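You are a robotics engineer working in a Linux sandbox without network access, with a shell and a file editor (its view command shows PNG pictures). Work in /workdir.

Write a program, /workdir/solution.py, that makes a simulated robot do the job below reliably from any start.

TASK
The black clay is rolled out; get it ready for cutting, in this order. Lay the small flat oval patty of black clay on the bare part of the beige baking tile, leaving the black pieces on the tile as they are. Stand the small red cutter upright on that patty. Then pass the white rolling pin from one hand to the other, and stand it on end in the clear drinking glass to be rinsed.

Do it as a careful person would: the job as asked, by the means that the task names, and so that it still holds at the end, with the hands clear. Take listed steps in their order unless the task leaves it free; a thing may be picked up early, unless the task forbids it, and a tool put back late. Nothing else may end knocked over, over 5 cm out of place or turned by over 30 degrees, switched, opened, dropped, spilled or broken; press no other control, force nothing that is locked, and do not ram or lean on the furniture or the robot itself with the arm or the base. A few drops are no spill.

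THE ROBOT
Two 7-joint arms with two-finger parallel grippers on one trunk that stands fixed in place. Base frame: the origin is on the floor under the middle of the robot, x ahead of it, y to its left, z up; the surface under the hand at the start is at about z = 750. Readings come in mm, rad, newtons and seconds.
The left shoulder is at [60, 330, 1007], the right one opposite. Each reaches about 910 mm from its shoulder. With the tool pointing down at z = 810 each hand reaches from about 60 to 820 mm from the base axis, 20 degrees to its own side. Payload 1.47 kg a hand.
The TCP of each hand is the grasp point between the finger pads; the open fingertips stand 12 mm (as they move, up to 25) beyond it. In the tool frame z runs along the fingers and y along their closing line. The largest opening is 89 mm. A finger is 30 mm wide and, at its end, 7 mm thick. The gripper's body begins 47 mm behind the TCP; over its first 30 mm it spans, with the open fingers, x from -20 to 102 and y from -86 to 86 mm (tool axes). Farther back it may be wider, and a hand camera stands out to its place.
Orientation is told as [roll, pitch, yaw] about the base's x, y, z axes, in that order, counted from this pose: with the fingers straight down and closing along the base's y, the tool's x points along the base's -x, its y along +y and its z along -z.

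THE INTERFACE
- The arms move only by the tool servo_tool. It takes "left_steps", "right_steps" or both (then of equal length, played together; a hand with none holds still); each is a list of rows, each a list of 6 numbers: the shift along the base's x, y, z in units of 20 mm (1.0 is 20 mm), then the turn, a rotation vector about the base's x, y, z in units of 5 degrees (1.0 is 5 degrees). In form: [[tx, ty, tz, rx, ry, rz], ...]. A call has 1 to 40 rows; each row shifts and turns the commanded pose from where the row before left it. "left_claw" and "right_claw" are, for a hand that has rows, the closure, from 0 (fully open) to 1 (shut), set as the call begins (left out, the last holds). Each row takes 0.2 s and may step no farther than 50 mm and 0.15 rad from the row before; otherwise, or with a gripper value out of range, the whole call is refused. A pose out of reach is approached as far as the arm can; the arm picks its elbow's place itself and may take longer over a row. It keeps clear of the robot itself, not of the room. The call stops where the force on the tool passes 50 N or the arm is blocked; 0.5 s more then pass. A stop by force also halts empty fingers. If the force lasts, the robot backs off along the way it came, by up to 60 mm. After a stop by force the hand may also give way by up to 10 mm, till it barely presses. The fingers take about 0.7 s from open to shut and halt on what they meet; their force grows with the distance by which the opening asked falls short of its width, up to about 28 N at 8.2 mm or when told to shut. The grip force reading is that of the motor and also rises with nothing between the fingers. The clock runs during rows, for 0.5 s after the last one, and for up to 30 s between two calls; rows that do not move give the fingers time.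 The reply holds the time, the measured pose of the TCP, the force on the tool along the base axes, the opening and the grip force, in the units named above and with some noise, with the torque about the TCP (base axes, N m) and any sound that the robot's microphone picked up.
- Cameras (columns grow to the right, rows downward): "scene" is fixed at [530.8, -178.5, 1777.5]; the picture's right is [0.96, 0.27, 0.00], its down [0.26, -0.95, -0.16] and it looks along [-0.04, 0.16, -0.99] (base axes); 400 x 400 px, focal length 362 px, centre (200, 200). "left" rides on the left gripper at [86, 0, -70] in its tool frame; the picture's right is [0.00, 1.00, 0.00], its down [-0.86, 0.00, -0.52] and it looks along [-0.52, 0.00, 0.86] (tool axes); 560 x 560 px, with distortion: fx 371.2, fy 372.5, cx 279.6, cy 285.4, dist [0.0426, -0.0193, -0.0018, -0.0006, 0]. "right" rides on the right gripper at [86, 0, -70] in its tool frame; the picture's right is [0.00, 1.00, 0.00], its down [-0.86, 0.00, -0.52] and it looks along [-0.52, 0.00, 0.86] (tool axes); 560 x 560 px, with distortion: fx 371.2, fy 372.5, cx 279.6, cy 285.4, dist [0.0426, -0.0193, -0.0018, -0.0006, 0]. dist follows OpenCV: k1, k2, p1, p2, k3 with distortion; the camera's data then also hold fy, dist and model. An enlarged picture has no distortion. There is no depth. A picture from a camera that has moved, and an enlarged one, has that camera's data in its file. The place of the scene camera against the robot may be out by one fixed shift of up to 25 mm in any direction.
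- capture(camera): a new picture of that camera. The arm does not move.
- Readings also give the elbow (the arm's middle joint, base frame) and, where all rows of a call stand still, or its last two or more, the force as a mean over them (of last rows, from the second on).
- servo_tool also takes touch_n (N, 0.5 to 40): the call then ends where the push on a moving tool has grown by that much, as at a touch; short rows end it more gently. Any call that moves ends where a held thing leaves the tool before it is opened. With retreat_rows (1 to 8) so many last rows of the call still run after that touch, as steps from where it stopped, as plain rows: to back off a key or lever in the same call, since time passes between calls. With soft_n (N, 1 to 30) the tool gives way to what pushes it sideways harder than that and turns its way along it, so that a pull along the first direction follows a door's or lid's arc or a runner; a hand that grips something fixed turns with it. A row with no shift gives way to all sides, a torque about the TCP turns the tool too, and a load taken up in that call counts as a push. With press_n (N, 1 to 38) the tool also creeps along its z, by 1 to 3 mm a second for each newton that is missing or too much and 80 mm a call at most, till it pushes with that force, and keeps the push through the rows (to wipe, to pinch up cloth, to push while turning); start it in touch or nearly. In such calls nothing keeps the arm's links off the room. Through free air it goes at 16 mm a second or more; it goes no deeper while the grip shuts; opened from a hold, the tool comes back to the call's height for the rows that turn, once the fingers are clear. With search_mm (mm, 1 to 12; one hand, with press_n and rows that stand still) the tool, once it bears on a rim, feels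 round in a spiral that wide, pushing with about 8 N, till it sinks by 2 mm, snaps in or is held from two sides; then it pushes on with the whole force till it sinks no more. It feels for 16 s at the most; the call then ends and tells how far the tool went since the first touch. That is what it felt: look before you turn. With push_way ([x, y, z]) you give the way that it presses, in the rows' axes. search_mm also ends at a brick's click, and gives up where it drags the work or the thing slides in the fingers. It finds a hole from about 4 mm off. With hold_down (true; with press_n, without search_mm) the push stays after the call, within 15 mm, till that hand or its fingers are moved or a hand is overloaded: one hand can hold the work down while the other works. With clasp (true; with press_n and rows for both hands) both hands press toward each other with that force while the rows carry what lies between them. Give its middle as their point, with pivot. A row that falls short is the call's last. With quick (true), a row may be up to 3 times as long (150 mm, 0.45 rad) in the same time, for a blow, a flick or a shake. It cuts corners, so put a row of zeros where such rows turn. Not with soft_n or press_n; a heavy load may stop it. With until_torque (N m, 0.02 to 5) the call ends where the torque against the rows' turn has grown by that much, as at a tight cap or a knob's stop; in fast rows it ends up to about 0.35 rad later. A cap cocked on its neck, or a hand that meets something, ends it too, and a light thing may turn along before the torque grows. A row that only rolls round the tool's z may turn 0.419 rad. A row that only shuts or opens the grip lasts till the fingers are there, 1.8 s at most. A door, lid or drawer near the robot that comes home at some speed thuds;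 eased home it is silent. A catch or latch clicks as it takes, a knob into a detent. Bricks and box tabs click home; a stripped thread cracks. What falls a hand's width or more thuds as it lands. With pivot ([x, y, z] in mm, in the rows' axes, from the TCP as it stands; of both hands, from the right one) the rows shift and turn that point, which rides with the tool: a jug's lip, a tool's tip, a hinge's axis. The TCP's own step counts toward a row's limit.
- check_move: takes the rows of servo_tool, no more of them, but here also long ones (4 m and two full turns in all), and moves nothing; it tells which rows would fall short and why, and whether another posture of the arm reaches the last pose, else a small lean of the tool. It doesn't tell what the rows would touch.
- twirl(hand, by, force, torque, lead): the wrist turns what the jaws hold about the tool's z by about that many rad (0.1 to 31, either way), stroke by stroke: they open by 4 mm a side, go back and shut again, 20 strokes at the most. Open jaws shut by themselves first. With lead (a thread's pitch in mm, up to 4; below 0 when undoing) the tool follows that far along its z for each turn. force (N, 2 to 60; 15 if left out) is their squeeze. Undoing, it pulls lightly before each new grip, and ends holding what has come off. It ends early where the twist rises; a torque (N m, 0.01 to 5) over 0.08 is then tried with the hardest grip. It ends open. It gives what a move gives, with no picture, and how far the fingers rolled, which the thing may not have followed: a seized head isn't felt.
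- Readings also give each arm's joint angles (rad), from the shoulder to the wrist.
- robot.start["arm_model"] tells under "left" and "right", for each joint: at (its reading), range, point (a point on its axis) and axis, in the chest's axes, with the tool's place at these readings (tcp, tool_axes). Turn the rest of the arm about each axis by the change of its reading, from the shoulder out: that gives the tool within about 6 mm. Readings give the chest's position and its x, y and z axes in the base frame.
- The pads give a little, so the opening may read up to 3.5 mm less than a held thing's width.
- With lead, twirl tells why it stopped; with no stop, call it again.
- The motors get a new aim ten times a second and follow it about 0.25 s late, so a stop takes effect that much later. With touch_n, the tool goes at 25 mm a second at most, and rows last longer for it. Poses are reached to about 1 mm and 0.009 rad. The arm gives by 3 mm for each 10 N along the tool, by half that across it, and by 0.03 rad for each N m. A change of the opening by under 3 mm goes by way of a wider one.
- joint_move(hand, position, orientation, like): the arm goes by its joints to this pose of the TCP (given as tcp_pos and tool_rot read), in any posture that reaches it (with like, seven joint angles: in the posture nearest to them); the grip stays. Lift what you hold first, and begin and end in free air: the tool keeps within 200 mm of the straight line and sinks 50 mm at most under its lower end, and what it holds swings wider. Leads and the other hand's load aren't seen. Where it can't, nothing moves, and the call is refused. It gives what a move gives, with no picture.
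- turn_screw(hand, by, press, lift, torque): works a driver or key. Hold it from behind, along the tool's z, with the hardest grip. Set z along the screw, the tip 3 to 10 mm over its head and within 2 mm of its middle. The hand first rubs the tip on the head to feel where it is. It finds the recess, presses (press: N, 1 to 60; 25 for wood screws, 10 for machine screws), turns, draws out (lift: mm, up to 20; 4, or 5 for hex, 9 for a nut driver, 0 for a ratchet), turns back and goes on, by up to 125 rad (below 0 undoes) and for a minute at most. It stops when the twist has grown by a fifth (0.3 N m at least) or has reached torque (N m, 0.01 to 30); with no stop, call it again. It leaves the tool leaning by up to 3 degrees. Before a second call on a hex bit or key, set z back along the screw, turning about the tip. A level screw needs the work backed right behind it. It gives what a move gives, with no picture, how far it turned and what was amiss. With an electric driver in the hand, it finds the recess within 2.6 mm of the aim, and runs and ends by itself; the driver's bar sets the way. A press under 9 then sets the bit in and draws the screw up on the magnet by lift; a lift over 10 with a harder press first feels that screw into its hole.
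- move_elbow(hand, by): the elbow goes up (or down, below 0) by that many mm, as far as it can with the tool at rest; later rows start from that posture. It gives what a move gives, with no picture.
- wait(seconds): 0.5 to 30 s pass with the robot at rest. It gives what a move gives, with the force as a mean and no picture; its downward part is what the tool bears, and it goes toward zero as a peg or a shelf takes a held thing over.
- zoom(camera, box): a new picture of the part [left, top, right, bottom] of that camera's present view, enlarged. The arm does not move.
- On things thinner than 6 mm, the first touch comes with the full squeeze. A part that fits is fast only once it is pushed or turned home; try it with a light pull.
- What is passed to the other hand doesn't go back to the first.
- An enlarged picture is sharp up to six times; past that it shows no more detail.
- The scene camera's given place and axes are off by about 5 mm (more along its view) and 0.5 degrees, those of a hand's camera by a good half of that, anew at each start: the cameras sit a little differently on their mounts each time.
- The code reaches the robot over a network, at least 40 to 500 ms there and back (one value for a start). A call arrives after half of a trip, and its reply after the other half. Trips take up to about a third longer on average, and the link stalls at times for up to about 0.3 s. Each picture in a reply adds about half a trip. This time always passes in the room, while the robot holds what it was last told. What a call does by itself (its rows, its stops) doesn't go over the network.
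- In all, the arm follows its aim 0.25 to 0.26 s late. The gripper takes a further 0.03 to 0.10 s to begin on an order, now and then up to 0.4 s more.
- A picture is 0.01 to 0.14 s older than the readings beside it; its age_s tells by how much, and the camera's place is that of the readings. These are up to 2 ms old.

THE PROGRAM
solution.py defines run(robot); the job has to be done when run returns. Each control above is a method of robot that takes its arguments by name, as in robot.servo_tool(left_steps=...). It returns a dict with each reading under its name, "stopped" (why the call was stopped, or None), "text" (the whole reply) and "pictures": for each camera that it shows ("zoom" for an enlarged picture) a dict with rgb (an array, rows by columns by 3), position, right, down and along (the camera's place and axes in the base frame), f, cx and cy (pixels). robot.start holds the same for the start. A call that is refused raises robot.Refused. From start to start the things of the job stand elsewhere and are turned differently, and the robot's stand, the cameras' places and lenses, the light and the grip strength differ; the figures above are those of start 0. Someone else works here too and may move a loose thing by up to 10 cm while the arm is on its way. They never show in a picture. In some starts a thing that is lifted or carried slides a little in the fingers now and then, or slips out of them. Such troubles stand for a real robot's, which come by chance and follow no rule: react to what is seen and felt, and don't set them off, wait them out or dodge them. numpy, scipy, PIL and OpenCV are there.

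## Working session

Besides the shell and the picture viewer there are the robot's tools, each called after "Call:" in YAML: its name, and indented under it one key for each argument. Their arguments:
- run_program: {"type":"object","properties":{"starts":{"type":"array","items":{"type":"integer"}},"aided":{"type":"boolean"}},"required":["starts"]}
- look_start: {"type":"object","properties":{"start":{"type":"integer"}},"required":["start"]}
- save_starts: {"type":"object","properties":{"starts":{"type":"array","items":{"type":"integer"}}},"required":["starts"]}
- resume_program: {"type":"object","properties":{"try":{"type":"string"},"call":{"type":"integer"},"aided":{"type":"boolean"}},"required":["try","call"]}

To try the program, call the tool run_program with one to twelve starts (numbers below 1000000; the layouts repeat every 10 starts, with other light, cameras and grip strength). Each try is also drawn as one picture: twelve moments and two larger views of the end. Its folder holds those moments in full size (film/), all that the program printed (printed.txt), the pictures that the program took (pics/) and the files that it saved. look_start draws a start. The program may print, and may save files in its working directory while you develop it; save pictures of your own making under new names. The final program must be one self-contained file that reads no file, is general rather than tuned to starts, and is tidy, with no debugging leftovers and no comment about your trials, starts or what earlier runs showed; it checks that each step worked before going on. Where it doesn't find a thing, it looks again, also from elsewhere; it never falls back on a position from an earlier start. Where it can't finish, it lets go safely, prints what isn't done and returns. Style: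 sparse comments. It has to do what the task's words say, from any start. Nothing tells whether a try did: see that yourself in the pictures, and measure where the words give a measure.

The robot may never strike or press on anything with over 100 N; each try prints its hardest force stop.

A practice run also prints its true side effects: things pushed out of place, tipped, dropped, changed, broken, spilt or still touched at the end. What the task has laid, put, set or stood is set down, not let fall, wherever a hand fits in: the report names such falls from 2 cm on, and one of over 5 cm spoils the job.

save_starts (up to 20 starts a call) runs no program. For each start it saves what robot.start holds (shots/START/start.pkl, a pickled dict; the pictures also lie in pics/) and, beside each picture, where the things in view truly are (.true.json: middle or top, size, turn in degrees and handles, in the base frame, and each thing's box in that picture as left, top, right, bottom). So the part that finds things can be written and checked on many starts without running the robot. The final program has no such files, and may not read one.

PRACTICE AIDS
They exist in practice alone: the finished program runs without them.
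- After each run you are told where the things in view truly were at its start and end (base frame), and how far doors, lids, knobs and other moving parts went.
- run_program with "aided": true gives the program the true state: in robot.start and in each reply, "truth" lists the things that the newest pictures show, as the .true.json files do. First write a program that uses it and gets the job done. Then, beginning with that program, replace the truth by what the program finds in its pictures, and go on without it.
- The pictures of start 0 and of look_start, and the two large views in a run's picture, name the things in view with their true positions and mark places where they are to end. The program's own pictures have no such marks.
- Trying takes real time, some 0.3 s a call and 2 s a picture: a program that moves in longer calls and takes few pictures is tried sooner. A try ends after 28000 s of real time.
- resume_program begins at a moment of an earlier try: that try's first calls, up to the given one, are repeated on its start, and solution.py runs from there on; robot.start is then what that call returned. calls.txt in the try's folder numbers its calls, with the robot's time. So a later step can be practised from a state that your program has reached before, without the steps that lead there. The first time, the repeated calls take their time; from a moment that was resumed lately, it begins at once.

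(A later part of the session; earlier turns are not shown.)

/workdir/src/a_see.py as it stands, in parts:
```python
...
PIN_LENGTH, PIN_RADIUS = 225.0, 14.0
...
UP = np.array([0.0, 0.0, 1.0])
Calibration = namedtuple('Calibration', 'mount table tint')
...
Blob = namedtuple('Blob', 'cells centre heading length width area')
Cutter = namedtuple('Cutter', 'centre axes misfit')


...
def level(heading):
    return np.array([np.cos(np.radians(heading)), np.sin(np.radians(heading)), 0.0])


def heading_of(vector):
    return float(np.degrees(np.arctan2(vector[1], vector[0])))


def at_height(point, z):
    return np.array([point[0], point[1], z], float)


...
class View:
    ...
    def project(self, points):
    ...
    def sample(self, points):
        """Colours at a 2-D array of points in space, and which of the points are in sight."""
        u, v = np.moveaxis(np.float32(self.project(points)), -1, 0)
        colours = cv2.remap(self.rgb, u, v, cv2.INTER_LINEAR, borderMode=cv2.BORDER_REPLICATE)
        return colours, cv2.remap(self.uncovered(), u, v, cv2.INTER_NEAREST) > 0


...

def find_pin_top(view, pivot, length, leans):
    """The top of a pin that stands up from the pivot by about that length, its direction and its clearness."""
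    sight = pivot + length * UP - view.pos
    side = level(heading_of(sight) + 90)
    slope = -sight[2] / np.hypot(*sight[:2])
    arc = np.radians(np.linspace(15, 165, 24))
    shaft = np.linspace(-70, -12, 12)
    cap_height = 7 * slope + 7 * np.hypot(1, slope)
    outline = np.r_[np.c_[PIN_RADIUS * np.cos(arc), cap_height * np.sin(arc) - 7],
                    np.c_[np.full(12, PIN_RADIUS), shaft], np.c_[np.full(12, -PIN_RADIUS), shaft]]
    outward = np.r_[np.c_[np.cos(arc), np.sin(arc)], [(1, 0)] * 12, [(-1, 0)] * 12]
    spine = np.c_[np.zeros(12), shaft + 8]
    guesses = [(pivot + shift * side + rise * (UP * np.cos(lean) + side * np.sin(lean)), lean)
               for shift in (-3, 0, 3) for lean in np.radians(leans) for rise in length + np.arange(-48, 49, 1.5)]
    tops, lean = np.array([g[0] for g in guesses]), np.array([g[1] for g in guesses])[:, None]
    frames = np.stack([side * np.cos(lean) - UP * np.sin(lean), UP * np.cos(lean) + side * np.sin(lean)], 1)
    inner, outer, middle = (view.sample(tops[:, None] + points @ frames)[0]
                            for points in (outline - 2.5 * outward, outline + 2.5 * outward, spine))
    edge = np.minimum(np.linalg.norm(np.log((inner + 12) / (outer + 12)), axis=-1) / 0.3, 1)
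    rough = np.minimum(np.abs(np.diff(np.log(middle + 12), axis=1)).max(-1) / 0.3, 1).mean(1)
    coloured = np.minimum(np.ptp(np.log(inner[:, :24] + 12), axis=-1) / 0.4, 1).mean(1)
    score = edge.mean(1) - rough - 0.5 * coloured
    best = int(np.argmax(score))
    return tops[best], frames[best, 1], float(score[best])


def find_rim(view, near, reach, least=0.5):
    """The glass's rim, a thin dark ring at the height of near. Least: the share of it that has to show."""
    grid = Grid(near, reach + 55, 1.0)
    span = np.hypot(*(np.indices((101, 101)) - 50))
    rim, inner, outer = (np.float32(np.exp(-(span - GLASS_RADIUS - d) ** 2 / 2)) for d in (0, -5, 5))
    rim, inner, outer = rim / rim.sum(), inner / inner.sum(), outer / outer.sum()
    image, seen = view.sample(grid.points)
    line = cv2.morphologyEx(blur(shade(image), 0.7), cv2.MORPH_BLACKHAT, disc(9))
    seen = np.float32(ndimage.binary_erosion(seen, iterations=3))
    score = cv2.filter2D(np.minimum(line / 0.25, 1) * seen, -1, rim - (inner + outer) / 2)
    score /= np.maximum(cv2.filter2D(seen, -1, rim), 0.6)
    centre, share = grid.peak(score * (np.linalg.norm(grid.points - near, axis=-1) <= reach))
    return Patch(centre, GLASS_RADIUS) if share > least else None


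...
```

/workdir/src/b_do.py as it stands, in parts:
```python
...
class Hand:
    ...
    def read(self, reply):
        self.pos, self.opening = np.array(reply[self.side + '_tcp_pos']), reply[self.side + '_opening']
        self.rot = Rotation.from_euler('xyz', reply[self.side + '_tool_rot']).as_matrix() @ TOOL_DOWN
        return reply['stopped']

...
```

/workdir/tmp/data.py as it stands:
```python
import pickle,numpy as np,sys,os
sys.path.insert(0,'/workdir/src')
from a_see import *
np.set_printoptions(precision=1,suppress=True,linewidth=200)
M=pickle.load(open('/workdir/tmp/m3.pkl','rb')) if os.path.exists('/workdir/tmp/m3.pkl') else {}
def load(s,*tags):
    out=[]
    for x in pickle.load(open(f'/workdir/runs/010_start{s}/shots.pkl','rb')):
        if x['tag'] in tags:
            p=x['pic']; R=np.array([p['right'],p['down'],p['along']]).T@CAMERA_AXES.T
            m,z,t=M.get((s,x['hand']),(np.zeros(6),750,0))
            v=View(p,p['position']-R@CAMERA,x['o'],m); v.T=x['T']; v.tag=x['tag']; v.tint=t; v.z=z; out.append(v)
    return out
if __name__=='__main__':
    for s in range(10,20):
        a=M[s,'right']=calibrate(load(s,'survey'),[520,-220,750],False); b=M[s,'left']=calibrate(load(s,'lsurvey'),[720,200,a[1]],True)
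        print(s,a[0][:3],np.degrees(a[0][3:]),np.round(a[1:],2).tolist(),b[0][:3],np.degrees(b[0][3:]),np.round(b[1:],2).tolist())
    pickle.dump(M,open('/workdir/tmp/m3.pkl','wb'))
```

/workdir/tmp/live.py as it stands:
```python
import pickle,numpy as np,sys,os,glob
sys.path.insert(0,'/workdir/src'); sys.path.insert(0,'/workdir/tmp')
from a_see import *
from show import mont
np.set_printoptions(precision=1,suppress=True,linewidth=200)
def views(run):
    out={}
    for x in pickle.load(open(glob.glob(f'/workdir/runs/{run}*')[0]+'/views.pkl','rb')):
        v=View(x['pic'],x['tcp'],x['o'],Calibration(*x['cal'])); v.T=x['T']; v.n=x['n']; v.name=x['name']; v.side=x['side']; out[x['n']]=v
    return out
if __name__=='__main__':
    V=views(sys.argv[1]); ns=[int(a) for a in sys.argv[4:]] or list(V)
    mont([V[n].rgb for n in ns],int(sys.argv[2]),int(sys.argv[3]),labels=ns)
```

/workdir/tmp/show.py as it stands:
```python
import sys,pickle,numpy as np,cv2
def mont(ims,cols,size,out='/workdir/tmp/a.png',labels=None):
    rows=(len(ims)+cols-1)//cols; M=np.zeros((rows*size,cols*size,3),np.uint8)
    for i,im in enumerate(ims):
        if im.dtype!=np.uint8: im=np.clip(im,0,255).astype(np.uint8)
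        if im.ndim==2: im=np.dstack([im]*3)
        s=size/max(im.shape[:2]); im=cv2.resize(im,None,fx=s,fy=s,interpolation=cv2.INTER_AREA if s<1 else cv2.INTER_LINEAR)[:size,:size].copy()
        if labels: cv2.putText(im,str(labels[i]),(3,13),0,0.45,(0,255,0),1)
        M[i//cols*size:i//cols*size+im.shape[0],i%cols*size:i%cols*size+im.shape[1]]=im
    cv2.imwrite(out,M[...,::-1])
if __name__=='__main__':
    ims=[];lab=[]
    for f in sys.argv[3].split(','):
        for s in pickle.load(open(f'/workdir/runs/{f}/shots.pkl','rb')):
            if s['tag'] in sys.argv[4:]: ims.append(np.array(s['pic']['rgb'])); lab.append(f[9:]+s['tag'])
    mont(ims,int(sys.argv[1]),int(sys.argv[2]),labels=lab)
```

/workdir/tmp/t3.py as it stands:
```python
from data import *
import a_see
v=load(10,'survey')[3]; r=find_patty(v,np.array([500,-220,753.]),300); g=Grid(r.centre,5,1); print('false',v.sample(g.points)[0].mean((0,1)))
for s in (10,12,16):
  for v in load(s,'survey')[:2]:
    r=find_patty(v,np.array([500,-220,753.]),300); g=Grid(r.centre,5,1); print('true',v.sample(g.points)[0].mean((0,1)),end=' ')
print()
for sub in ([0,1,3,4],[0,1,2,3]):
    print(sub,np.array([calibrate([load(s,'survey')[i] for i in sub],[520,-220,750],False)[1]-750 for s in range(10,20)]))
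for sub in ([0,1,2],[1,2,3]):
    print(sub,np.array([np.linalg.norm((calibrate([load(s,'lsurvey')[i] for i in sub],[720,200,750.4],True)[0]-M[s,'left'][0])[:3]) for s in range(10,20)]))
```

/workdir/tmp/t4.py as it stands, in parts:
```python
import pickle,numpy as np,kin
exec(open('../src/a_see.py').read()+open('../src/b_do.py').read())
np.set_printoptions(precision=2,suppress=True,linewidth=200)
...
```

```bash
cd /workdir; grep -n "" runs/014_start14/log.txt | sed -n '48,215p' | cut -d: -f2- | cut -c1-170
```

```text
31 joint r [ 385.3 -208.   922. ] o89.1 e-312 
33 capture right
  * find_patty [ 396.1 -207.4  753.2]/-170
34 joint r [433.1 -99.  955.1] o89.1 e-302 
36 capture right
  * find_bare_tile [440.8 -97.7 756.2]/52
  * best_grasp (190.20, 0, 30)
37 joint r [ 396.5 -206.5  845.5] o89.1 e-313 
38 servo r [ 396.4 -206.4  845.4] o29.5 e-313 
39 servo r [ 396.5 -207.4  815.2] o29.5 e-313 
41 capture right
  * find_patty [ 396.  -207.7  753.2]/-170
42 servo r [ 396.6 -207.3  792.3] o29.5 e-310 
44 capture right
  * find_patty [ 395.8 -207.6  753.2]/-171
45 servo r [ 396.1 -207.9  792.4] o29.5 e-311 
46 servo r [ 395.6 -207.6  775.5] o29.5 e-315 
47 servo r [ 395.6 -207.5  775.6] o18.8 e-315  patty[ 396 -208  753] tNone
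48 servo r [ 394.5 -208.4  809.1] o18.2 e-310  patty[ 395 -208  787] tNone
49 servo r [ 391.2 -106.7  813.9] o18.2 e-297  patty[ 392 -107  791] tNone
51 capture right
  * shows_held_patty True
  * find_bare_tile [443.8 -90.7 756.2]/38
52 servo r [441.1 -98.3 794.5] o18.2 e-294  patty[442 -98 772] tNone
53 servo r [441.6 -97.6 781.9] o18.2 e-296  patty[442 -97 759] tNone
54 servo r [441.4 -97.8 782.3] o28.6 e-296  patty[442 -98 759] tNone
55 servo r [441.  -97.4 802.2] o28.6 e-297 
56 servo r [440.1 -97.9 834.7] o28.6 e-301 
57 servo r [440.9 -98.4 834.6] o88.8 e-301 
  * lay_patty None
58 joint r [429.3 -98.2 935.4] o88.8 e-298 
60 capture right
  * find_patty [442.  -97.8 759.2]/-169
  * find_bare_tile [439.8 -99.7 756.2]/53
61 joint r [ 508.1 -192.   928.4] o88.8 e-313 
63 capture right
  * find_red_spot [ 523.2 -193.4  759.2] a195
64 joint r [ 526.4 -190.1  847.8] o88.8 e-314 
66 zoom right
67 joint r [ 526.9 -196.7  848.8] o88.8 e-314 
69 zoom right
  * find_cutter C[ 523.5 -192.9  756.1] t1 e71 m0.10
  * best_grasp (91.14, 4, 24)
70 joint r [ 523.  -188.6  835.5] o88.8 e-310 
71 servo r [ 523.  -188.8  835.6] o23.6 e-310 
72 servo r [ 523.4 -189.2  798. ] o23.6 e-310 
74 zoom right
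  * find_cutter C[ 523.7 -193.1  756.7] t1 e71 m0.05
75 servo r [ 523.5 -189.1  780.8] o23.6 e-311 
77 zoom right
  * find_cutter C[ 524.  -193.1  756.7] t1 e72 m0.07
78 servo r [ 523.4 -189.   778.1] o23.6 e-310 
79 servo r [ 524.3 -189.6  777.8] o23.6 e-308 
80 servo r [ 523.6 -188.9  778. ] o23.6 e-308 
81 servo r [ 523.6 -188.9  778. ] o15.6 e-308 
82 servo r [ 523.6 -188.9  778. ] o13.1 e-308  cutter[ 524 -193  757] t0
83 servo r [ 524.  -188.4  814.5] o13.1 e-310  cutter[ 524 -192  793] t0
  * pick_cutter C[ 4.2 -0.  21.3] t1 e20 m0.00
84 servo r [ 412.3 -102.9  815.8] o13.1 e-303  cutter[ 416 -102  794] t0
85 wait right cutter[ 416 -103  794] t0
86 capture right
  * find_patty [442.1 -97.6 759.2]/-169
88 zoom right
  * find_held_cutter C[ 416.1 -102.5  793.9] t1 e171 m0.03
  * cutter_in_hand C[ 4.2 -0.  21.3] t1 e20 m0.00
89 servo r [438.4 -98.6 806.6] o13.1 e-299  cutter[442 -98 785] t0
91 zoom right
  * find_held_cutter C[442.2 -97.8 785.2] t2 e170 m0.04
  * cutter_in_hand C[ 4.2 -0.  21.3] t1 e20 m0.00
92 servo r [437.6 -98.1 795.8] o13.1 e-300  cutter[441 -97 774] t0
93 wait right cutter[441 -97 775] t0
94 zoom right cutter[441 -97 774] t0
  * find_held_cutter C[441.9 -97.2 774.9] t2 e171 m0.04
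  * cutter_in_hand C[ 4.2 -0.  21.3] t1 e20 m0.00
95 servo r [438.7 -98.6 793.5] o13.1 e-301  cutter[442 -98 772] t0
96 servo r [437.7 -97.9 793.5] o13.1 e-301  cutter[442 -97 772] t0
97 servo r [437.9 -98.  791.6] o13.1 e-300  cutter[441 -97 770] t0
98 servo r [437.9 -98.1 791.9] o21.2 e-303  cutter[441 -97 769] t0
99 servo r [437.6 -98.4 811.7] o21.2 e-304 
100 servo r [436.8 -97.5 834.9] o21.2 e-304 
101 servo r [436.9 -97.4 835. ] o88.8 e-304 
  * set_cutter None
102 joint r [428.8 -97.8 935.7] o88.8 e-298 
104 capture right
  * find_patty [441.9 -97.9 759.2]/-169
  * find_bare_tile [439.8 -99.7 756.2]/53
106 capture right
  * find_red_spot [440.5 -97.5 771.7] a246
107 joint r [444.  -94.  861.1] o88.8 e-302 
109 zoom right
110 joint r [ 444.3 -100.9  860.9] o88.8 e-302 
112 zoom right
  * find_cutter C[441.8 -97.4 769.5] t2 e173 m0.17
  * cutter_on_patty True
113 joint r [ 482.8 -310.5 1022.8] o88.8 e-325 
115 capture right
  * find_pin [ 474.8 -323.1  764.2]/-2
  * best_grasp (178.00, 0, 46)
116 joint r [ 474.3 -323.4  860. ] o88.8 e-330 
117 servo r [ 474.4 -323.2  860.2] o45.8 e-330 
118 servo r [ 474.9 -322.5  816.4] o45.8 e-328 
120 capture right
  * find_pin [ 458.8 -321.6  764.2]/-2
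121 servo r [ 474.8 -322.8  815.8] o45.8 e-329 
122 servo r [ 475.  -322.6  777.6] o45.8 e-330 
123 servo r [ 474.8 -322.6  777.4] o32.3 e-330 
124 servo r [ 474.8 -322.6  777.4] o27.3 e-330  pin[ 475 -323  764] t3
125 servo r [ 474.2 -322.1  807.9] o27.3 e-331  pin[ 475 -322  794] t3
  * pick_pin [-0.   0.  13.2]
126 servo r [ 474.9 -323.1  890.1] o27.3 e-329  pin[ 475 -323  877] t3
127 servo r [ 519.4 -200.2  929.7] o27.3 e-322  pin[ 517 -196  917] t21
128 servo r [558.3  -0.7 939.5] o27.3 e-308  pin[565  11 939] t90
129 joint l [ 468.9   67.2 1124.4] o88.7 e302 
130 servo l [ 469.1   67.1 1124.4] o70.0 e302 
132 capture left
  * find_pin_top ([ 564.9   10.7 1013.1], [0. 0. 1.], 0.79)
133 joint l [ 517.8   38.3 1081. ] o70.0 e301  pin[566  11 939] t90
134 servo l [ 539.1   25.5 1033. ] o70.0 e301  pin[565  11 939] t90
135 servo l [558.4  13.8 997.5] o70.0 e301 stopped in row 11 (left hand): the force on the tool changed by as much as was asked; the  pin[566  10 938] t90
  ! pass_pin Mishap('the rolling pin is in the way of the fingers')
136 servo r [ 476.  -322.9  938.4] o27.3 e-327  pin[ 474 -323  927] t49
137 servo r [ 475.6 -322.7  800.8] o27.3 e-332  pin[ 478 -323  781] t27
138 servo r [ 476.2 -323.   784.8] o27.3 e-332 stopped in row 11 (right hand): the force on the tool changed by as much as was asked; the pin[ 479 -323  764] t26
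139 servo r [ 475.8 -323.   784.7] o37.1 e-334 
140 servo r [ 475.9 -322.6  834.9] o37.1 e-331 
141 joint r [ 483.3 -310.1 1022.2] o37.1 e-325 
143 capture right
  * find_pin [ 477.8 -322.   764.2]/-2
  * best_grasp (178.00, 0, 46)
144 joint r [ 477.5 -322.5  860.4] o37.1 e-328 
145 servo r [ 477.8 -322.4  860.5] o45.7 e-328 
146 servo r [ 477.6 -322.   815.8] o45.7 e-328 
148 capture right
  * find_pin [ 461.8 -320.4  764.2]/-2
149 servo r [ 478.2 -321.3  816.1] o45.7 e-328 
150 servo r [ 478.1 -320.9  777.7] o45.7 e-329 
151 servo r [ 478.1 -320.8  777.8] o32.7 e-329 
152 servo r [ 478.1 -320.8  777.9] o27.2 e-329  pin[ 479 -321  764] t21
153 servo r [ 477.9 -321.   809. ] o27.2 e-331  pin[ 478 -321  795] t21
  * pick_pin [-0.2  0.  13.7]
154 servo r [ 477.6 -321.7  891.1] o27.2 e-330  pin[ 478 -322  877] t21
155 servo r [ 519.5 -200.4  930.5] o27.2 e-320  pin[ 518 -197  917] t29
156 servo r [563.2  -7.7 940.6] o27.8 e-311  pin[570   3 939] t110
157 joint l [ 468.7   66.8 1125. ] o69.9 e305  pin[565   9 938] t113
158 servo l [ 469.1   67.2 1124.2] o69.9 e305 
160 capture left
  * find_pin_top ([ 549.   -29.5 1036.2], [-0.2 -0.3  0.9], 0.86)
161 servo r [559.6  -1.5 939.7] o27.8 e-316  pin[566   9 943] t133
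162 wait right pin[566  10 942] t133
163 capture left pin[566   9 942] t133
  * find_pin_top ([ 550.8  -15.6 1003.7], [-0.2 -0.3  0.9], 0.29)
  ! pass_pin Mishap('the top of the rolling pin was not found')
164 servo r [ 477.  -320.9  939.8] o27.1 e-333  pin[ 479 -321  927] t28
165 servo r [ 477.6 -321.   802.5] o27.1 e-325  pin[ 479 -321  789] t20
166 servo r [ 478.1 -320.7  802.5] o27.1 e-327 stopped in row 3 (right hand): the force on the tool changed by as much as was asked; the 
167 servo r [ 478.  -320.7  802.3] o37.5 e-327  pin[ 479 -321  764] t16
168 servo r [ 477.3 -321.1  835.4] o37.5 e-327 
169 joint r [ 486.2 -309.9 1021.9] o37.5 e-332 
171 capture right
  * find_pin [ 477.7 -320.1  764.2]/-2
  * best_grasp (178.00, 0, 46)
172 joint r [ 477.8 -320.1  860.4] o37.5 e-332 
173 servo r [ 477.6 -320.1  860.2] o46.4 e-332 
174 servo r [ 477.9 -319.8  816.8] o46.4 e-328 
176 capture right
  * find_pin [ 462.7 -319.6  764.2]/-2
177 servo r [ 478.  -319.9  815.8] o46.4 e-327 
178 servo r [ 477.1 -319.8  778.2] o46.4 e-326 
```

```bash
cd /workdir; python3 tmp/live.py 014 3 500 132 160 163 120 51 86; sed -n '216,275p' runs/014_start14/log.txt | cut -c1-170
```

```text
179 servo r [ 476.9 -319.8  777.9] o33.7 e-326 
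180 servo r [ 476.9 -319.8  777.9] o27.2 e-326  pin[ 479 -320  764] t16
181 servo r [ 477.3 -320.4  808.3] o27.2 e-329  pin[ 479 -320  794] t16
  * pick_pin [ 0.8  0.  13.7]
182 servo r [ 476.7 -320.1  890.1] o27.2 e-330  pin[ 479 -320  876] t16
183 servo r [ 519.2 -200.1  930.6] o27.2 e-319  pin[ 518 -197  917] t25
184 servo r [559.1  -2.  941.2] o27.2 e-302  pin[566  10 940] t90
185 joint l [ 469.1   67.2 1124.2] o69.9 e305 
186 servo l [ 469.1   67.2 1124.2] o69.9 e305  pin[566  10 939] t90
188 capture left
  * find_pin_top ([ 565.     8.3 1012.4], [-0. -0.  1.], 0.80)
189 joint l [ 518.5   36.1 1080.4] o69.9 e304 
190 servo l [ 539.3   23.9 1033.2] o69.9 e303 
191 servo l [559.8  11.9 998.3] o69.9 e302 stopped in row 11 (left hand): the force on the tool changed by as much as was asked; the  pin[567   9 938] t90
  ! pass_pin Mishap('the rolling pin is in the way of the fingers')
192 servo r [ 477.9 -322.9  939.3] o27.7 e-329  pin[ 477 -323  928] t60
193 servo r [ 478.4 -322.2  801.8] o27.7 e-326  pin[ 482 -322  782] t47
194 servo r [ 477.9 -322.7  785.1] o27.7 e-326 stopped in row 11 (right hand): the force on the tool changed by as much as was asked; the pin[ 482 -323  764] t46
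195 servo r [ 478.1 -322.6  785.1] o37.8 e-328 
196 servo r [ 477.1 -322.7  834.7] o37.8 e-327 
197 joint r [ 486.2 -309.7 1022.6] o37.8 e-331 
199 capture right
  * find_pin [ 480.8 -321.   764.2]/-2
  * best_grasp (178.00, 0, 46)
200 joint r [ 480.5 -321.2  860.2] o37.8 e-329 
201 servo r [ 480.5 -321.2  860.5] o45.5 e-329 
202 servo r [ 480.  -320.7  817. ] o45.5 e-326 
204 capture right
  * find_pin [ 464.8 -320.4  764.2]/-2
205 servo r [ 481.3 -321.4  816. ] o45.5 e-325 
206 servo r [ 481.  -321.6  777.3] o45.5 e-328 
207 servo r [ 481.1 -321.6  777.1] o32.7 e-328 
208 servo r [ 481.1 -321.6  777.2] o27.2 e-328  pin[ 482 -322  764] t45
209 servo r [ 481.1 -321.4  807.6] o27.2 e-328  pin[ 482 -322  794] t45
  * pick_pin [-0.4 -0.  13. ]
210 servo r [ 481.4 -321.3  890.8] o27.2 e-328  pin[ 482 -321  877] t45
211 servo r [ 520.7 -199.8  930.7] o27.2 e-321  pin[ 519 -196  918] t48
212 servo r [564.9  -7.1 940.7] o27.4 e-306  pin[571   4 939] t107
213 joint l [ 468.7   67.3 1125.2] o70.1 e304  pin[566  11 937] t110
214 servo l [ 469.    67.2 1124.7] o70.1 e305 
216 capture left
  * find_pin_top ([ 548.9  -32.3 1030.2], [-0.2 -0.3  0.9], 0.81)
217 servo r [560.4   0.3 939.8] o27.1 e-311  pin[566  11 942] t126
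218 wait right pin[566  11 943] t127
219 capture left
  * find_pin_top ([ 548.7  -19.2 1071.9], [-0.1 -0.2  1. ], 0.31)
  ! pass_pin Mishap('the top of the rolling pin was not found')
220 servo r [ 479.6 -321.7  940.2] o27.1 e-333  pin[ 482 -322  928] t47
221 servo r [ 481.4 -320.6  802.1] o27.1 e-326  pin[ 483 -321  788] t42
222 servo r [ 481.  -321.   801.8] o27.1 e-325 stopped in row 3 (right hand): the force on the tool changed by as much as was asked; the  pin[ 482 -321  788] t42
223 servo r [ 480.8 -321.7  801.9] o37.3 e-325  pin[ 482 -321  764] t40
224 servo r [ 479.9 -321.5  834.9] o37.3 e-330 
225 joint l [ 479.9  249.8 1100.4] o70.1 e321 
226 joint r [ 469.9 -229.8 1050.8] o37.3 e-320 
```

View /workdir/tmp/a.png

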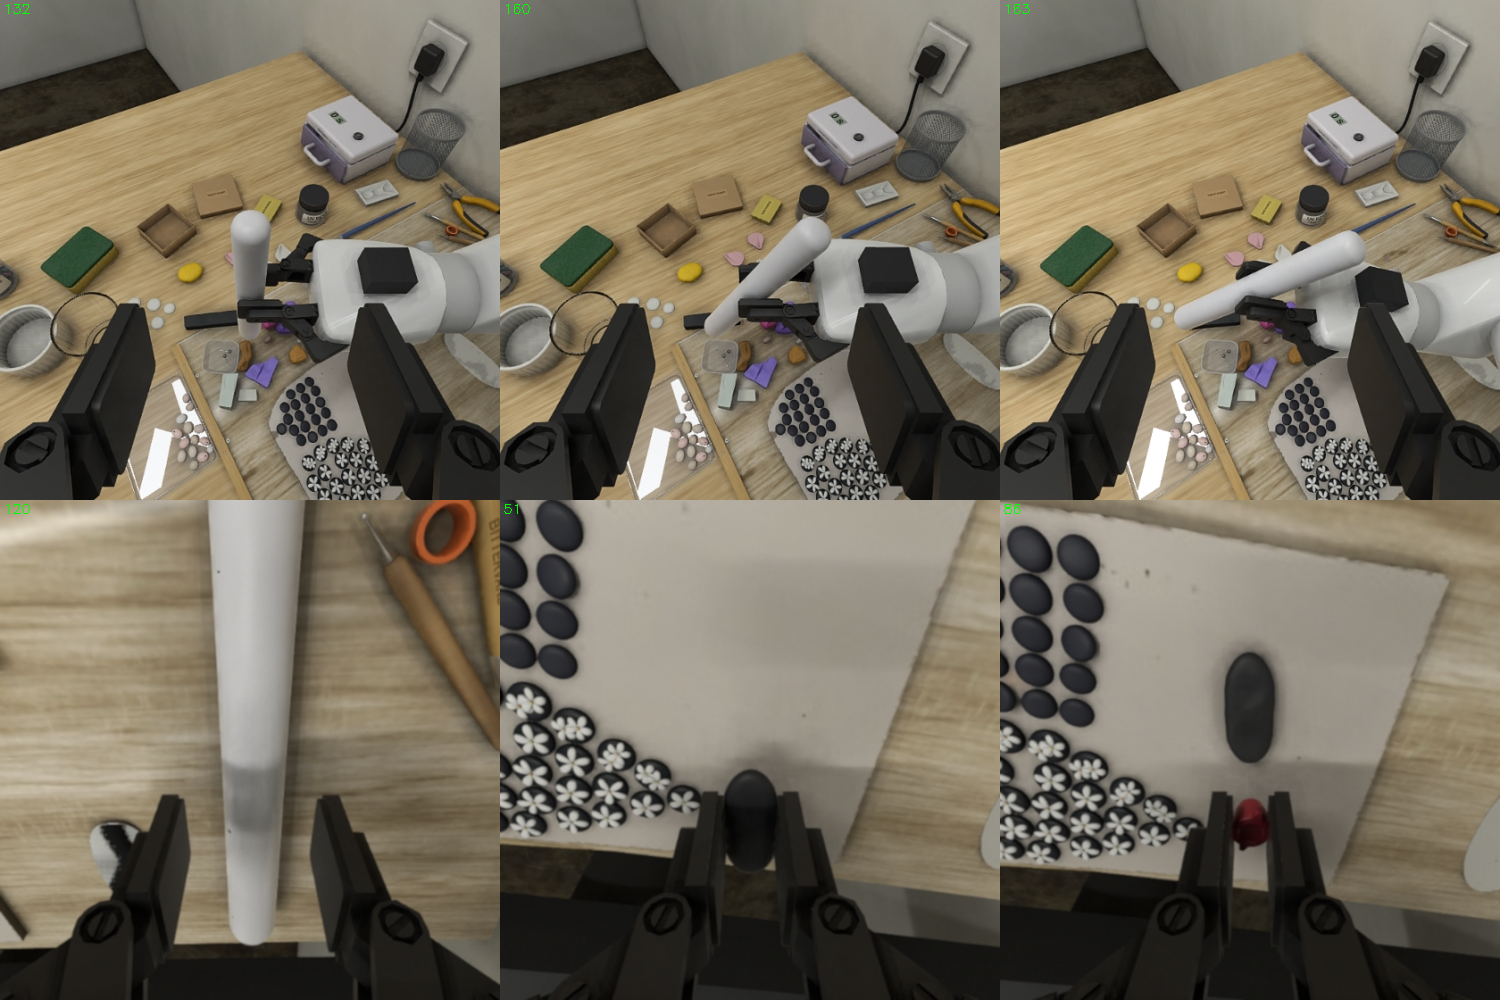

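```bash
cd /workdir; cat > tmp/t5.py <<'E'
from live import *
V=views('014'); v=V[132]; print(v.pos, v.rot[:,2], v.T['rolling pin'])
im=v.rgb.copy().astype(np.uint8)
for z in (939,1013,1051.5):
    p=v.project(np.array([565,11,z])); print(z,p); cv2.circle(im,tuple(int(a) for a in p),2,(255,0,0),-1)
print(find_pin_top(v,np.array([565,11,939.5]),112.5,np.arange(-24,25,1.5)))
mont([im[180:400,170:390]],1,660)
E
cd tmp; python3 t5.py
```

```text
[ 452.9   77.4 1229.7] [ 0.4 -0.3 -0.9] {'name': 'rolling pin', 'centre': [565.0, 11.0, 939.0], 'size': [225.0, 28.0, 28.0], 'yaw': 66.0, 'tilt': 90, 'foot_top_z': [827.0, 1052.0]}
939 [280.4 327.6]
1013 [280.7 282.7]
1051.5 [280.9 249. ]
(array([ 565. ,   11. , 1014.5]), array([0., 0., 1.]), 0.7912462949752808)
```

View /workdir/tmp/a.png

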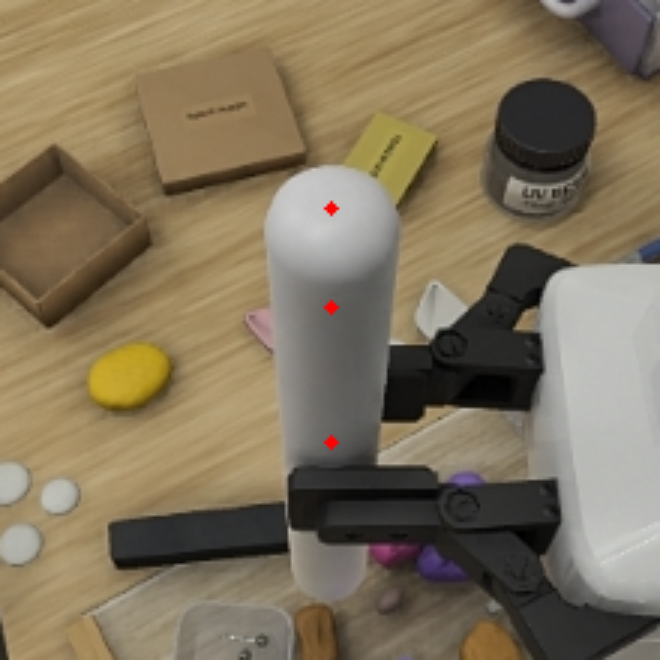

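```bash
cd /workdir; python3 - <<'E'
import pickle,collections,glob
for r in ['010_start10','011_start14','012_start14','009_start0']:
    try: S=pickle.load(open(f'runs/{r}/shots.pkl','rb'))
    except Exception as e: print(r,e); continue
    print(r,[ (x['tag'],x['hand'][0]) if 'hand' in x else x['tag'] for x in S])
E
grep -n "pin_top" -B6 -A6 tmp/t3.py | head -50; grep -n "shot\|snap" runs/010_start10/solution.py | tail -22 | cut -c1-190
```

```text
010_start10 [('survey', 'r'), ('survey', 'r'), ('survey', 'r'), ('survey', 'r'), ('survey', 'r'), ('lsurvey', 'l'), ('lsurvey', 'l'), ('lsurvey', 'l'), ('lsurvey', 'l')]
011_start14 [Errno 2] No such file or directory: 'runs/011_start14/shots.pkl'
012_start14 [Errno 2] No such file or directory: 'runs/012_start14/shots.pkl'
009_start0 [Errno 2] No such file or directory: 'runs/009_start0/shots.pkl'
48:        R.aim([500,-220,750],a,d); R.shot('survey')
50:        L.aim(pt,a,d); L.shot('lsurvey')
54:    P=c('black clay patty'); R.go(np.r_[P[:2],835]-20*X,(yaw,0),op=29); R.shot('patty'); R.shot('pattyz',P,75); P=c('black clay patty')
55:    R.go([P[0],P[1],782]); R.fine([P[0],P[1],778]); R.go(R.cp+[0,0,-2]); R.grip(17); R.go(R.cp+[0,0,25],step=8); R.shot('pattyheld')
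56:    t=np.array(T['baking tile']['top']); R.go(np.r_[t[:2],835]-40*X,step=15); R.shot('tile')
57:    R.go(np.r_[t[:2],790]); R.go(np.r_[t[:2],782.3],step=2); R.grip(28); R.go(np.r_[t[:2],835]-20*X,op=60); R.shot('patty2')
58:    pyaw=yaw; C=c('red dot cutter'); R.aim(C,(130,-20),230); R.shot('cutter0'); R.shot('cutter0z',C,47)
60:    R.go(np.r_[C[:2],825]-15*X,(yaw,0),op=24); R.shot('cutter'); R.shot('cutterz',C,47); C=c('red dot cutter'); u=-5*X
61:    R.go(np.r_[C[:2],782]+u,step=10); R.fine(np.r_[C[:2],778.3]+u); R.shot('cutterlow',C,47); R.grip(15); R.grip(9); R.shot('cuttergrip',C,47)
63:    R.go(np.r_[P[:2],825]-25*X,(pyaw,0),step=15); R.shot('patty3'); P=c('black clay patty'); R.shot('cutterheld',R.p()+R.R()@[5,0,22],47)
64:    R.go(np.r_[P[:2],800]+u,step=8); R.shot('cutterheld2',R.p()+R.R()@[5,0,22],47); assert R.o()>11
66:    R.fine(q+[0,0,2]); R.go(R.cp+q-R.p()); R.grip(20); R.go(R.cp+[0,0,35],step=8); R.go(np.r_[P[:2],835]-20*X,op=50); R.shot('cutteron'); R.shot('cutteronz',P+[0,0,8],75)
68:    R.go(np.r_[p[:2],930]+20*X,(yaw,0),op=46); R.shot('pinhigh'); p=c('rolling pin'); R.go(np.r_[p[:2],820]); R.shot('pinlow')
69:    R.go(np.r_[p[:2],777],step=8); R.grip(0); R.go(R.cp+[0,0,40],step=10); R.shot('pinheld'); R.go(R.cp+[0,0,80],step=15); assert R.o()>20
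70:    R.go([520,-200,930],(yaw/2+30,20)); R.go([560,0,940],(60,90)); R.shot('pinup')
71:    L.aim([566,11,1000],(145,-68),250,op=60); L.shot('hand0')
73:    L.go(q-90*d+[0,0,20],(145,-33)); L.shot('hand1')
75:    L.go(q-50*d); L.go(q,step=10); L.shot('hand2'); L.grip(0); assert L.o()>20; R.grip(80); R.go(R.cp-90*R.cR[:,2]); L.go([560,0,1070]); L.shot('held'); R.shot('heldside')
77:    L.go(np.r_[G[:2],1070]-70*X,(180+az,-33)); L.shot('glass'); G=c('rinse glass'); o=L.p()[:2]-c('rolling pin')[:2]
78:    L.go(np.r_[G[:2]+o,1060]); L.shot('glass2')
79:    L.go(np.r_[G[:2]+o,990],step=15); L.go(np.r_[G[:2]+o,945],step=2,touch_n=2); L.grip(34); L.grip(70); L.go(L.cp-90*L.cR[:,2],step=10); L.shot('end'); L.aim(G+[0,0,130],(180+az,-60),330
84:    pickle.dump(w.shots,open('shots.pkl','wb'))
```

```bash
cd /workdir; python3 - <<'E'
import pickle,collections,glob
for s in range(10,20):
    S=pickle.load(open(f'runs/010_start{s}/shots.pkl','rb')); print(s,len(S),[x['tag'] for x in S[9:]][-12:])
E
cat runs/010_start10/printed.txt | tail -3; ls tmp; cat tmp/t3.py | head -60
```

```text
10 9 []
11 38 ['pinlow', 'pinheld', 'pinup', 'hand0', 'hand1', 'hand2', 'held', 'heldside', 'glass', 'glass2', 'end', 'end2']
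12 9 []
13 25 ['patty2', 'cutter0', 'cutter0z', 'cutter', 'cutterz', 'cutterlow', 'cuttergrip', 'patty3', 'cutterheld', 'cutterheld2', 'cutteron', 'cutteronz']
14 9 []
15 38 ['pinlow', 'pinheld', 'pinup', 'hand0', 'hand1', 'hand2', 'held', 'heldside', 'glass', 'glass2', 'end', 'end2']
16 9 []
17 38 ['pinlow', 'pinheld', 'pinup', 'hand0', 'hand1', 'hand2', 'held', 'heldside', 'glass', 'glass2', 'end', 'end2']
18 38 ['pinlow', 'pinheld', 'pinup', 'hand0', 'hand1', 'hand2', 'held', 'heldside', 'glass', 'glass2', 'end', 'end2']
19 38 ['pinlow', 'pinheld', 'pinup', 'hand0', 'hand1', 'hand2', 'held', 'heldside', 'glass', 'glass2', 'end', 'end2']
EXC Exception('stopped in row 7 (right hand): the arm was blocked (forearm on something outside); the commanded pose is now the measured one')
a.png
aided_v1.py
base.py
build.sh
collect.py
crops.py
cut.py
data.py
dense.py
kin.py
live.py
m3.pkl
m_left.png
m_right.png
m_scene.png
mont.py
mounts.pkl
mounts2.pkl
show.py
summ.py
t2.py
t3.py
t4.py
t5.py
t_cal.py
t_find.py
vis.py
from data import *
import a_see
v=load(10,'survey')[3]; r=find_patty(v,np.array([500,-220,753.]),300); g=Grid(r.centre,5,1); print('false',v.sample(g.points)[0].mean((0,1)))
for s in (10,12,16):
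  for v in load(s,'survey')[:2]:
    r=find_patty(v,np.array([500,-220,753.]),300); g=Grid(r.centre,5,1); print('true',v.sample(g.points)[0].mean((0,1)),end=' ')
print()
for sub in ([0,1,3,4],[0,1,2,3]):
    print(sub,np.array([calibrate([load(s,'survey')[i] for i in sub],[520,-220,750],False)[1]-750 for s in range(10,20)]))
for sub in ([0,1,2],[1,2,3]):
    print(sub,np.array([np.linalg.norm((calibrate([load(s,'lsurvey')[i] for i in sub],[720,200,750.4],True)[0]-M[s,'left'][0])[:3]) for s in range(10,20)]))
```

```bash
cd /workdir; python3 - <<'E'
a=open('src/a_see.py').read()
i=a.index("def find_pin_top"); j=a.index("def find_rim")
a=a[:i]+'''def find_pin_top(view, pivot, length, side, leans):
    """The top of a pin that rises from the pivot by about that length and may lean to the side, and its direction."""
    guesses = np.array([(shift, lean, rise) for shift in (-3, 0, 3) for lean in np.radians(leans)
                        for rise in length + np.arange(-48, 49, 1.5)])
    shift, lean, rise = guesses.T[..., None]
    axes = UP * np.cos(lean) + side * np.sin(lean)
    tops = pivot + shift * side + rise * axes
    sight = (tops - view.pos) / np.linalg.norm(tops - view.pos, axis=1, keepdims=True)
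    across = np.cross(sight, axes) / np.linalg.norm(np.cross(sight, axes), axis=1, keepdims=True)
    tops, axes, across, upward = (v[:, None] for v in (tops, axes, across, np.cross(across, sight)))
    arc, shaft = np.radians(np.linspace(25, 155, 16))[:, None], np.linspace(-62, -10, 10)[:, None]
    outward = np.cos(arc) * across + np.sin(arc) * upward
    radial = outward - (outward * axes).sum(-1, keepdims=True) * axes
    cap = tops + PIN_RADIUS / 2 * (outward - axes + radial / np.linalg.norm(radial, axis=-1, keepdims=True))

    def colours(points):
        return np.log(view.sample(points)[0] + 12)

    inner, outer = colours(cap - 2.5 * outward), colours(cap + 2.5 * outward)
    score = np.clip((inner.min(-1) - outer.min(-1)) / 0.3, -1, 1).mean(1) / 2
    score -= np.minimum(np.ptp(inner, axis=-1) / 0.4, 1).mean(1) / 2
    for sign in (-1, 1):
        inner, outer = (colours(tops + shaft * axes + sign * (PIN_RADIUS + d) * across) for d in (-2.5, 2.5))
        score += np.minimum(np.linalg.norm(inner - outer, axis=-1) / 0.3, 1).mean(1) / 4
    score -= np.minimum(np.abs(np.diff(colours(tops + shaft * axes), axis=1)).max(-1) / 0.3, 1).mean(1)
    best = int(np.argmax(score))
    return Top(tops[best, 0], axes[best, 0], float(score[best]))


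'''+a[j:]
a=a.replace("Cutter = namedtuple('Cutter', 'centre axes misfit')","Cutter = namedtuple('Cutter', 'centre axes misfit')\nTop = namedtuple('Top', 'centre axis clearness')")
open('src/a_see.py','w').write(a)
d=open('tmp/data.py').read()
d=d.replace("x['o'],m); v.T=x['T']; v.tag=x['tag']; v.tint=t; v.z=z;","x['o'],Calibration(m,z,t)); v.T=x['T']; v.tag=x['tag']; v.z=z;")
open('tmp/data.py','w').write(d)
E
cat > tmp/t5.py <<'E'
from live import *
from data import load
import time
V=views('014')
def tr(v):
    t=v.T['rolling pin']; return np.array(t['centre']),t['foot_top_z'][1],t['tilt']
def show(r): return '%s lean %.0f s%.2f'%(r[0],np.degrees(np.arccos(r[1][2])),r[2])
for n in (132,160,188,216):
    v=V[n]; c,z,t=tr(v); t0=time.time(); print(n,c,z,t,show(find_pin_top(v,c,112.5,level(60),np.arange(-30,31,1.5))),'%.2fs'%(time.time()-t0))
for s in (11,15,17,18,19):
    for v in load(s,'hand0','hand1'):
        c,z,t=tr(v); print(s,v.tag,c,z,t,show(find_pin_top(v,c,112.5,level(60),np.arange(-30,31,1.5))))
for s in (11,15,17,18,19):
    for v in load(s,'end2'):
        c,z,t=tr(v); g=np.array(v.T['rinse glass']['centre']); print(s,v.tag,c,z,t,g,show(find_pin_top(v,at_height(g,762),225,level(heading_of(g-v.pos)+90),np.arange(-26,27,1))))
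    print('empty',[round(find_pin_top(v,at_height(g,762),225,level(heading_of(g-v.pos)+90),np.arange(-26,27,1))[2],2) for v in load(s,'lsurvey')])
E
cd tmp; python3 t5.py
```

```text
132 [565.  11. 939.] 1052.0 90 [ 565.1   11.1 1048.5] lean 2 s0.72 0.09s
160 [565.   9. 938.] 1048.0 113 [ 544.7  -26.1 1044. ] lean 19 s0.83 0.08s
188 [566.  10. 939.] 1052.0 90 [ 566.1   10.1 1048.5] lean 2 s0.72 0.08s
216 [566.  11. 937.] 1046.0 110 [ 541.3  -31.8 1041.1] lean 24 s0.75 0.08s
11 hand0 [568.  16. 937.] 1050.0 90 [ 568.    16.  1049.5] lean 2 s0.72
11 hand1 [568.  16. 938.] 1050.0 90 [ 568.    15.9 1055. ] lean 2 s0.86
15 hand0 [567.  10. 940.] 1053.0 90 [ 567.     9.9 1057. ] lean 2 s0.73
15 hand1 [567.  10. 940.] 1053.0 90 [ 568.5   12.6 1054. ] lean 0 s0.90
17 hand0 [564.  10. 940.] 1053.0 90 [ 564.   10. 1054.] lean 2 s0.70
17 hand1 [564.  11. 940.] 1053.0 90 [ 563.9   10.8 1064.5] lean 2 s0.89
18 hand0 [564.  10. 939.] 1051.0 90 [ 564.1   10.1 1047. ] lean 2 s0.71
18 hand1 [564.  10. 939.] 1051.0 90 [ 564.    10.  1051.5] lean 2 s0.91
19 hand0 [567.  12. 938.] 1051.0 90 [ 567.    11.9 1049. ] lean 2 s0.72
19 hand1 [567.  12. 938.] 1051.0 90 [ 567.2   12.4 1037. ] lean 2 s0.87
11 end2 [769. 130. 874.] 987.0 90 [770. 130. 796.] [770.  130.  982.5] lean 0 s0.74
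empty [0.49, 0.33, 0.45, 0.63]
15 end2 [770. 179. 874.] 987.0 90 [770. 180. 796.] [770.2 180.9 984. ] lean 1 s0.71
empty [0.4, 0.13, 0.41, 0.61]
17 end2 [809. 325. 874.] 987.0 90 [808. 326. 796.] [808.  325.  991.5] lean 1 s0.76
empty [0.77, -0.03, 0.33, 0.22]
18 end2 [720. 130. 874.] 987.0 90 [720. 130. 796.] [720.2 130.8 979.5] lean 1 s0.72
empty [0.3, 0.32, 0.22, 0.35]
19 end2 [771. 123. 876.] 989.0 88 [771. 118. 797.] [774.1 128.1 977.9] lean 2 s0.75
empty [0.17, 0.31, 0.42, 0.54]
```

```bash
cd /workdir; python3 - <<'E'
a=open('src/a_see.py').read()
old=a[a.index("    inner, outer = colours(cap - 2.5"):a.index("    for sign in (-1, 1):\n        inner, outer = (colours(tops")]
a=a.replace(old,'''    score = -np.minimum(np.ptp(colours(cap - 2.5 * outward), axis=-1) / 0.4, 1).mean(1) / 2
    for step in (1, 2.5):
        inner, outer = (colours(cap + d * outward).min(-1) for d in (-step, step))
        score += np.clip((inner - outer) / 0.4, -1, 1).mean(1) / 4
''')
open('src/a_see.py','w').write(a)
E
cd tmp; python3 t5.py; python3 - <<'E'
from live import *
from data import load
ims=[load(17,'lsurvey')[0].rgb,load(19,'hand1')[0].rgb,load(19,'end2')[0].rgb,load(17,'hand0')[0].rgb]
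mont(ims,4,400)
E
```

```text
132 [565.  11. 939.] 1052.0 90 [ 565.    11.  1051.5] lean 2 s0.70 0.14s
160 [565.   9. 938.] 1048.0 113 [ 543.1  -29.  1044.4] lean 21 s0.77 0.14s
188 [566.  10. 939.] 1052.0 90 [ 566.    10.1 1050. ] lean 2 s0.72 0.15s
216 [566.  11. 937.] 1046.0 110 [ 541.9  -30.7 1038.4] lean 24 s0.69 0.16s
11 hand0 [568.  16. 937.] 1050.0 90 [ 568.    16.  1049.5] lean 2 s0.68
11 hand1 [568.  16. 938.] 1050.0 90 [ 568.    16.  1050.5] lean 2 s0.81
15 hand0 [567.  10. 940.] 1053.0 90 [ 567.   10. 1054.] lean 2 s0.67
15 hand1 [567.  10. 940.] 1053.0 90 [ 568.5   12.6 1057. ] lean 0 s0.80
17 hand0 [564.  10. 940.] 1053.0 90 [ 564.    10.  1052.5] lean 2 s0.64
17 hand1 [564.  11. 940.] 1053.0 90 [ 564.    11.  1055.5] lean 2 s0.85
18 hand0 [564.  10. 939.] 1051.0 90 [ 564.    10.1 1050. ] lean 2 s0.69
18 hand1 [564.  10. 939.] 1051.0 90 [ 564.1   10.1 1047. ] lean 2 s0.84
19 hand0 [567.  12. 938.] 1051.0 90 [ 567.    11.9 1049. ] lean 2 s0.71
19 hand1 [567.  12. 938.] 1051.0 90 [ 567.1   12.2 1044.5] lean 2 s0.83
11 end2 [769. 130. 874.] 987.0 90 [770. 130. 796.] [770.2 130.9 985.5] lean 1 s0.73
empty [0.41, 0.23, 0.39, 0.49]
15 end2 [770. 179. 874.] 987.0 90 [770. 180. 796.] [770.2 180.9 987. ] lean 1 s0.71
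empty [0.35, 0.07, 0.35, 0.49]
17 end2 [809. 325. 874.] 987.0 90 [808. 326. 796.] [808.  325.  988.5] lean 1 s0.68
empty [0.65, -0.07, 0.24, 0.19]
18 end2 [720. 130. 874.] 987.0 90 [720. 130. 796.] [720. 130. 984.] lean 0 s0.71
empty [0.25, 0.23, 0.17, 0.18]
19 end2 [771. 123. 876.] 989.0 88 [771. 118. 797.] [774.1 128.2 982.4] lean 2 s0.74
empty [0.11, 0.19, 0.34, 0.45]
```

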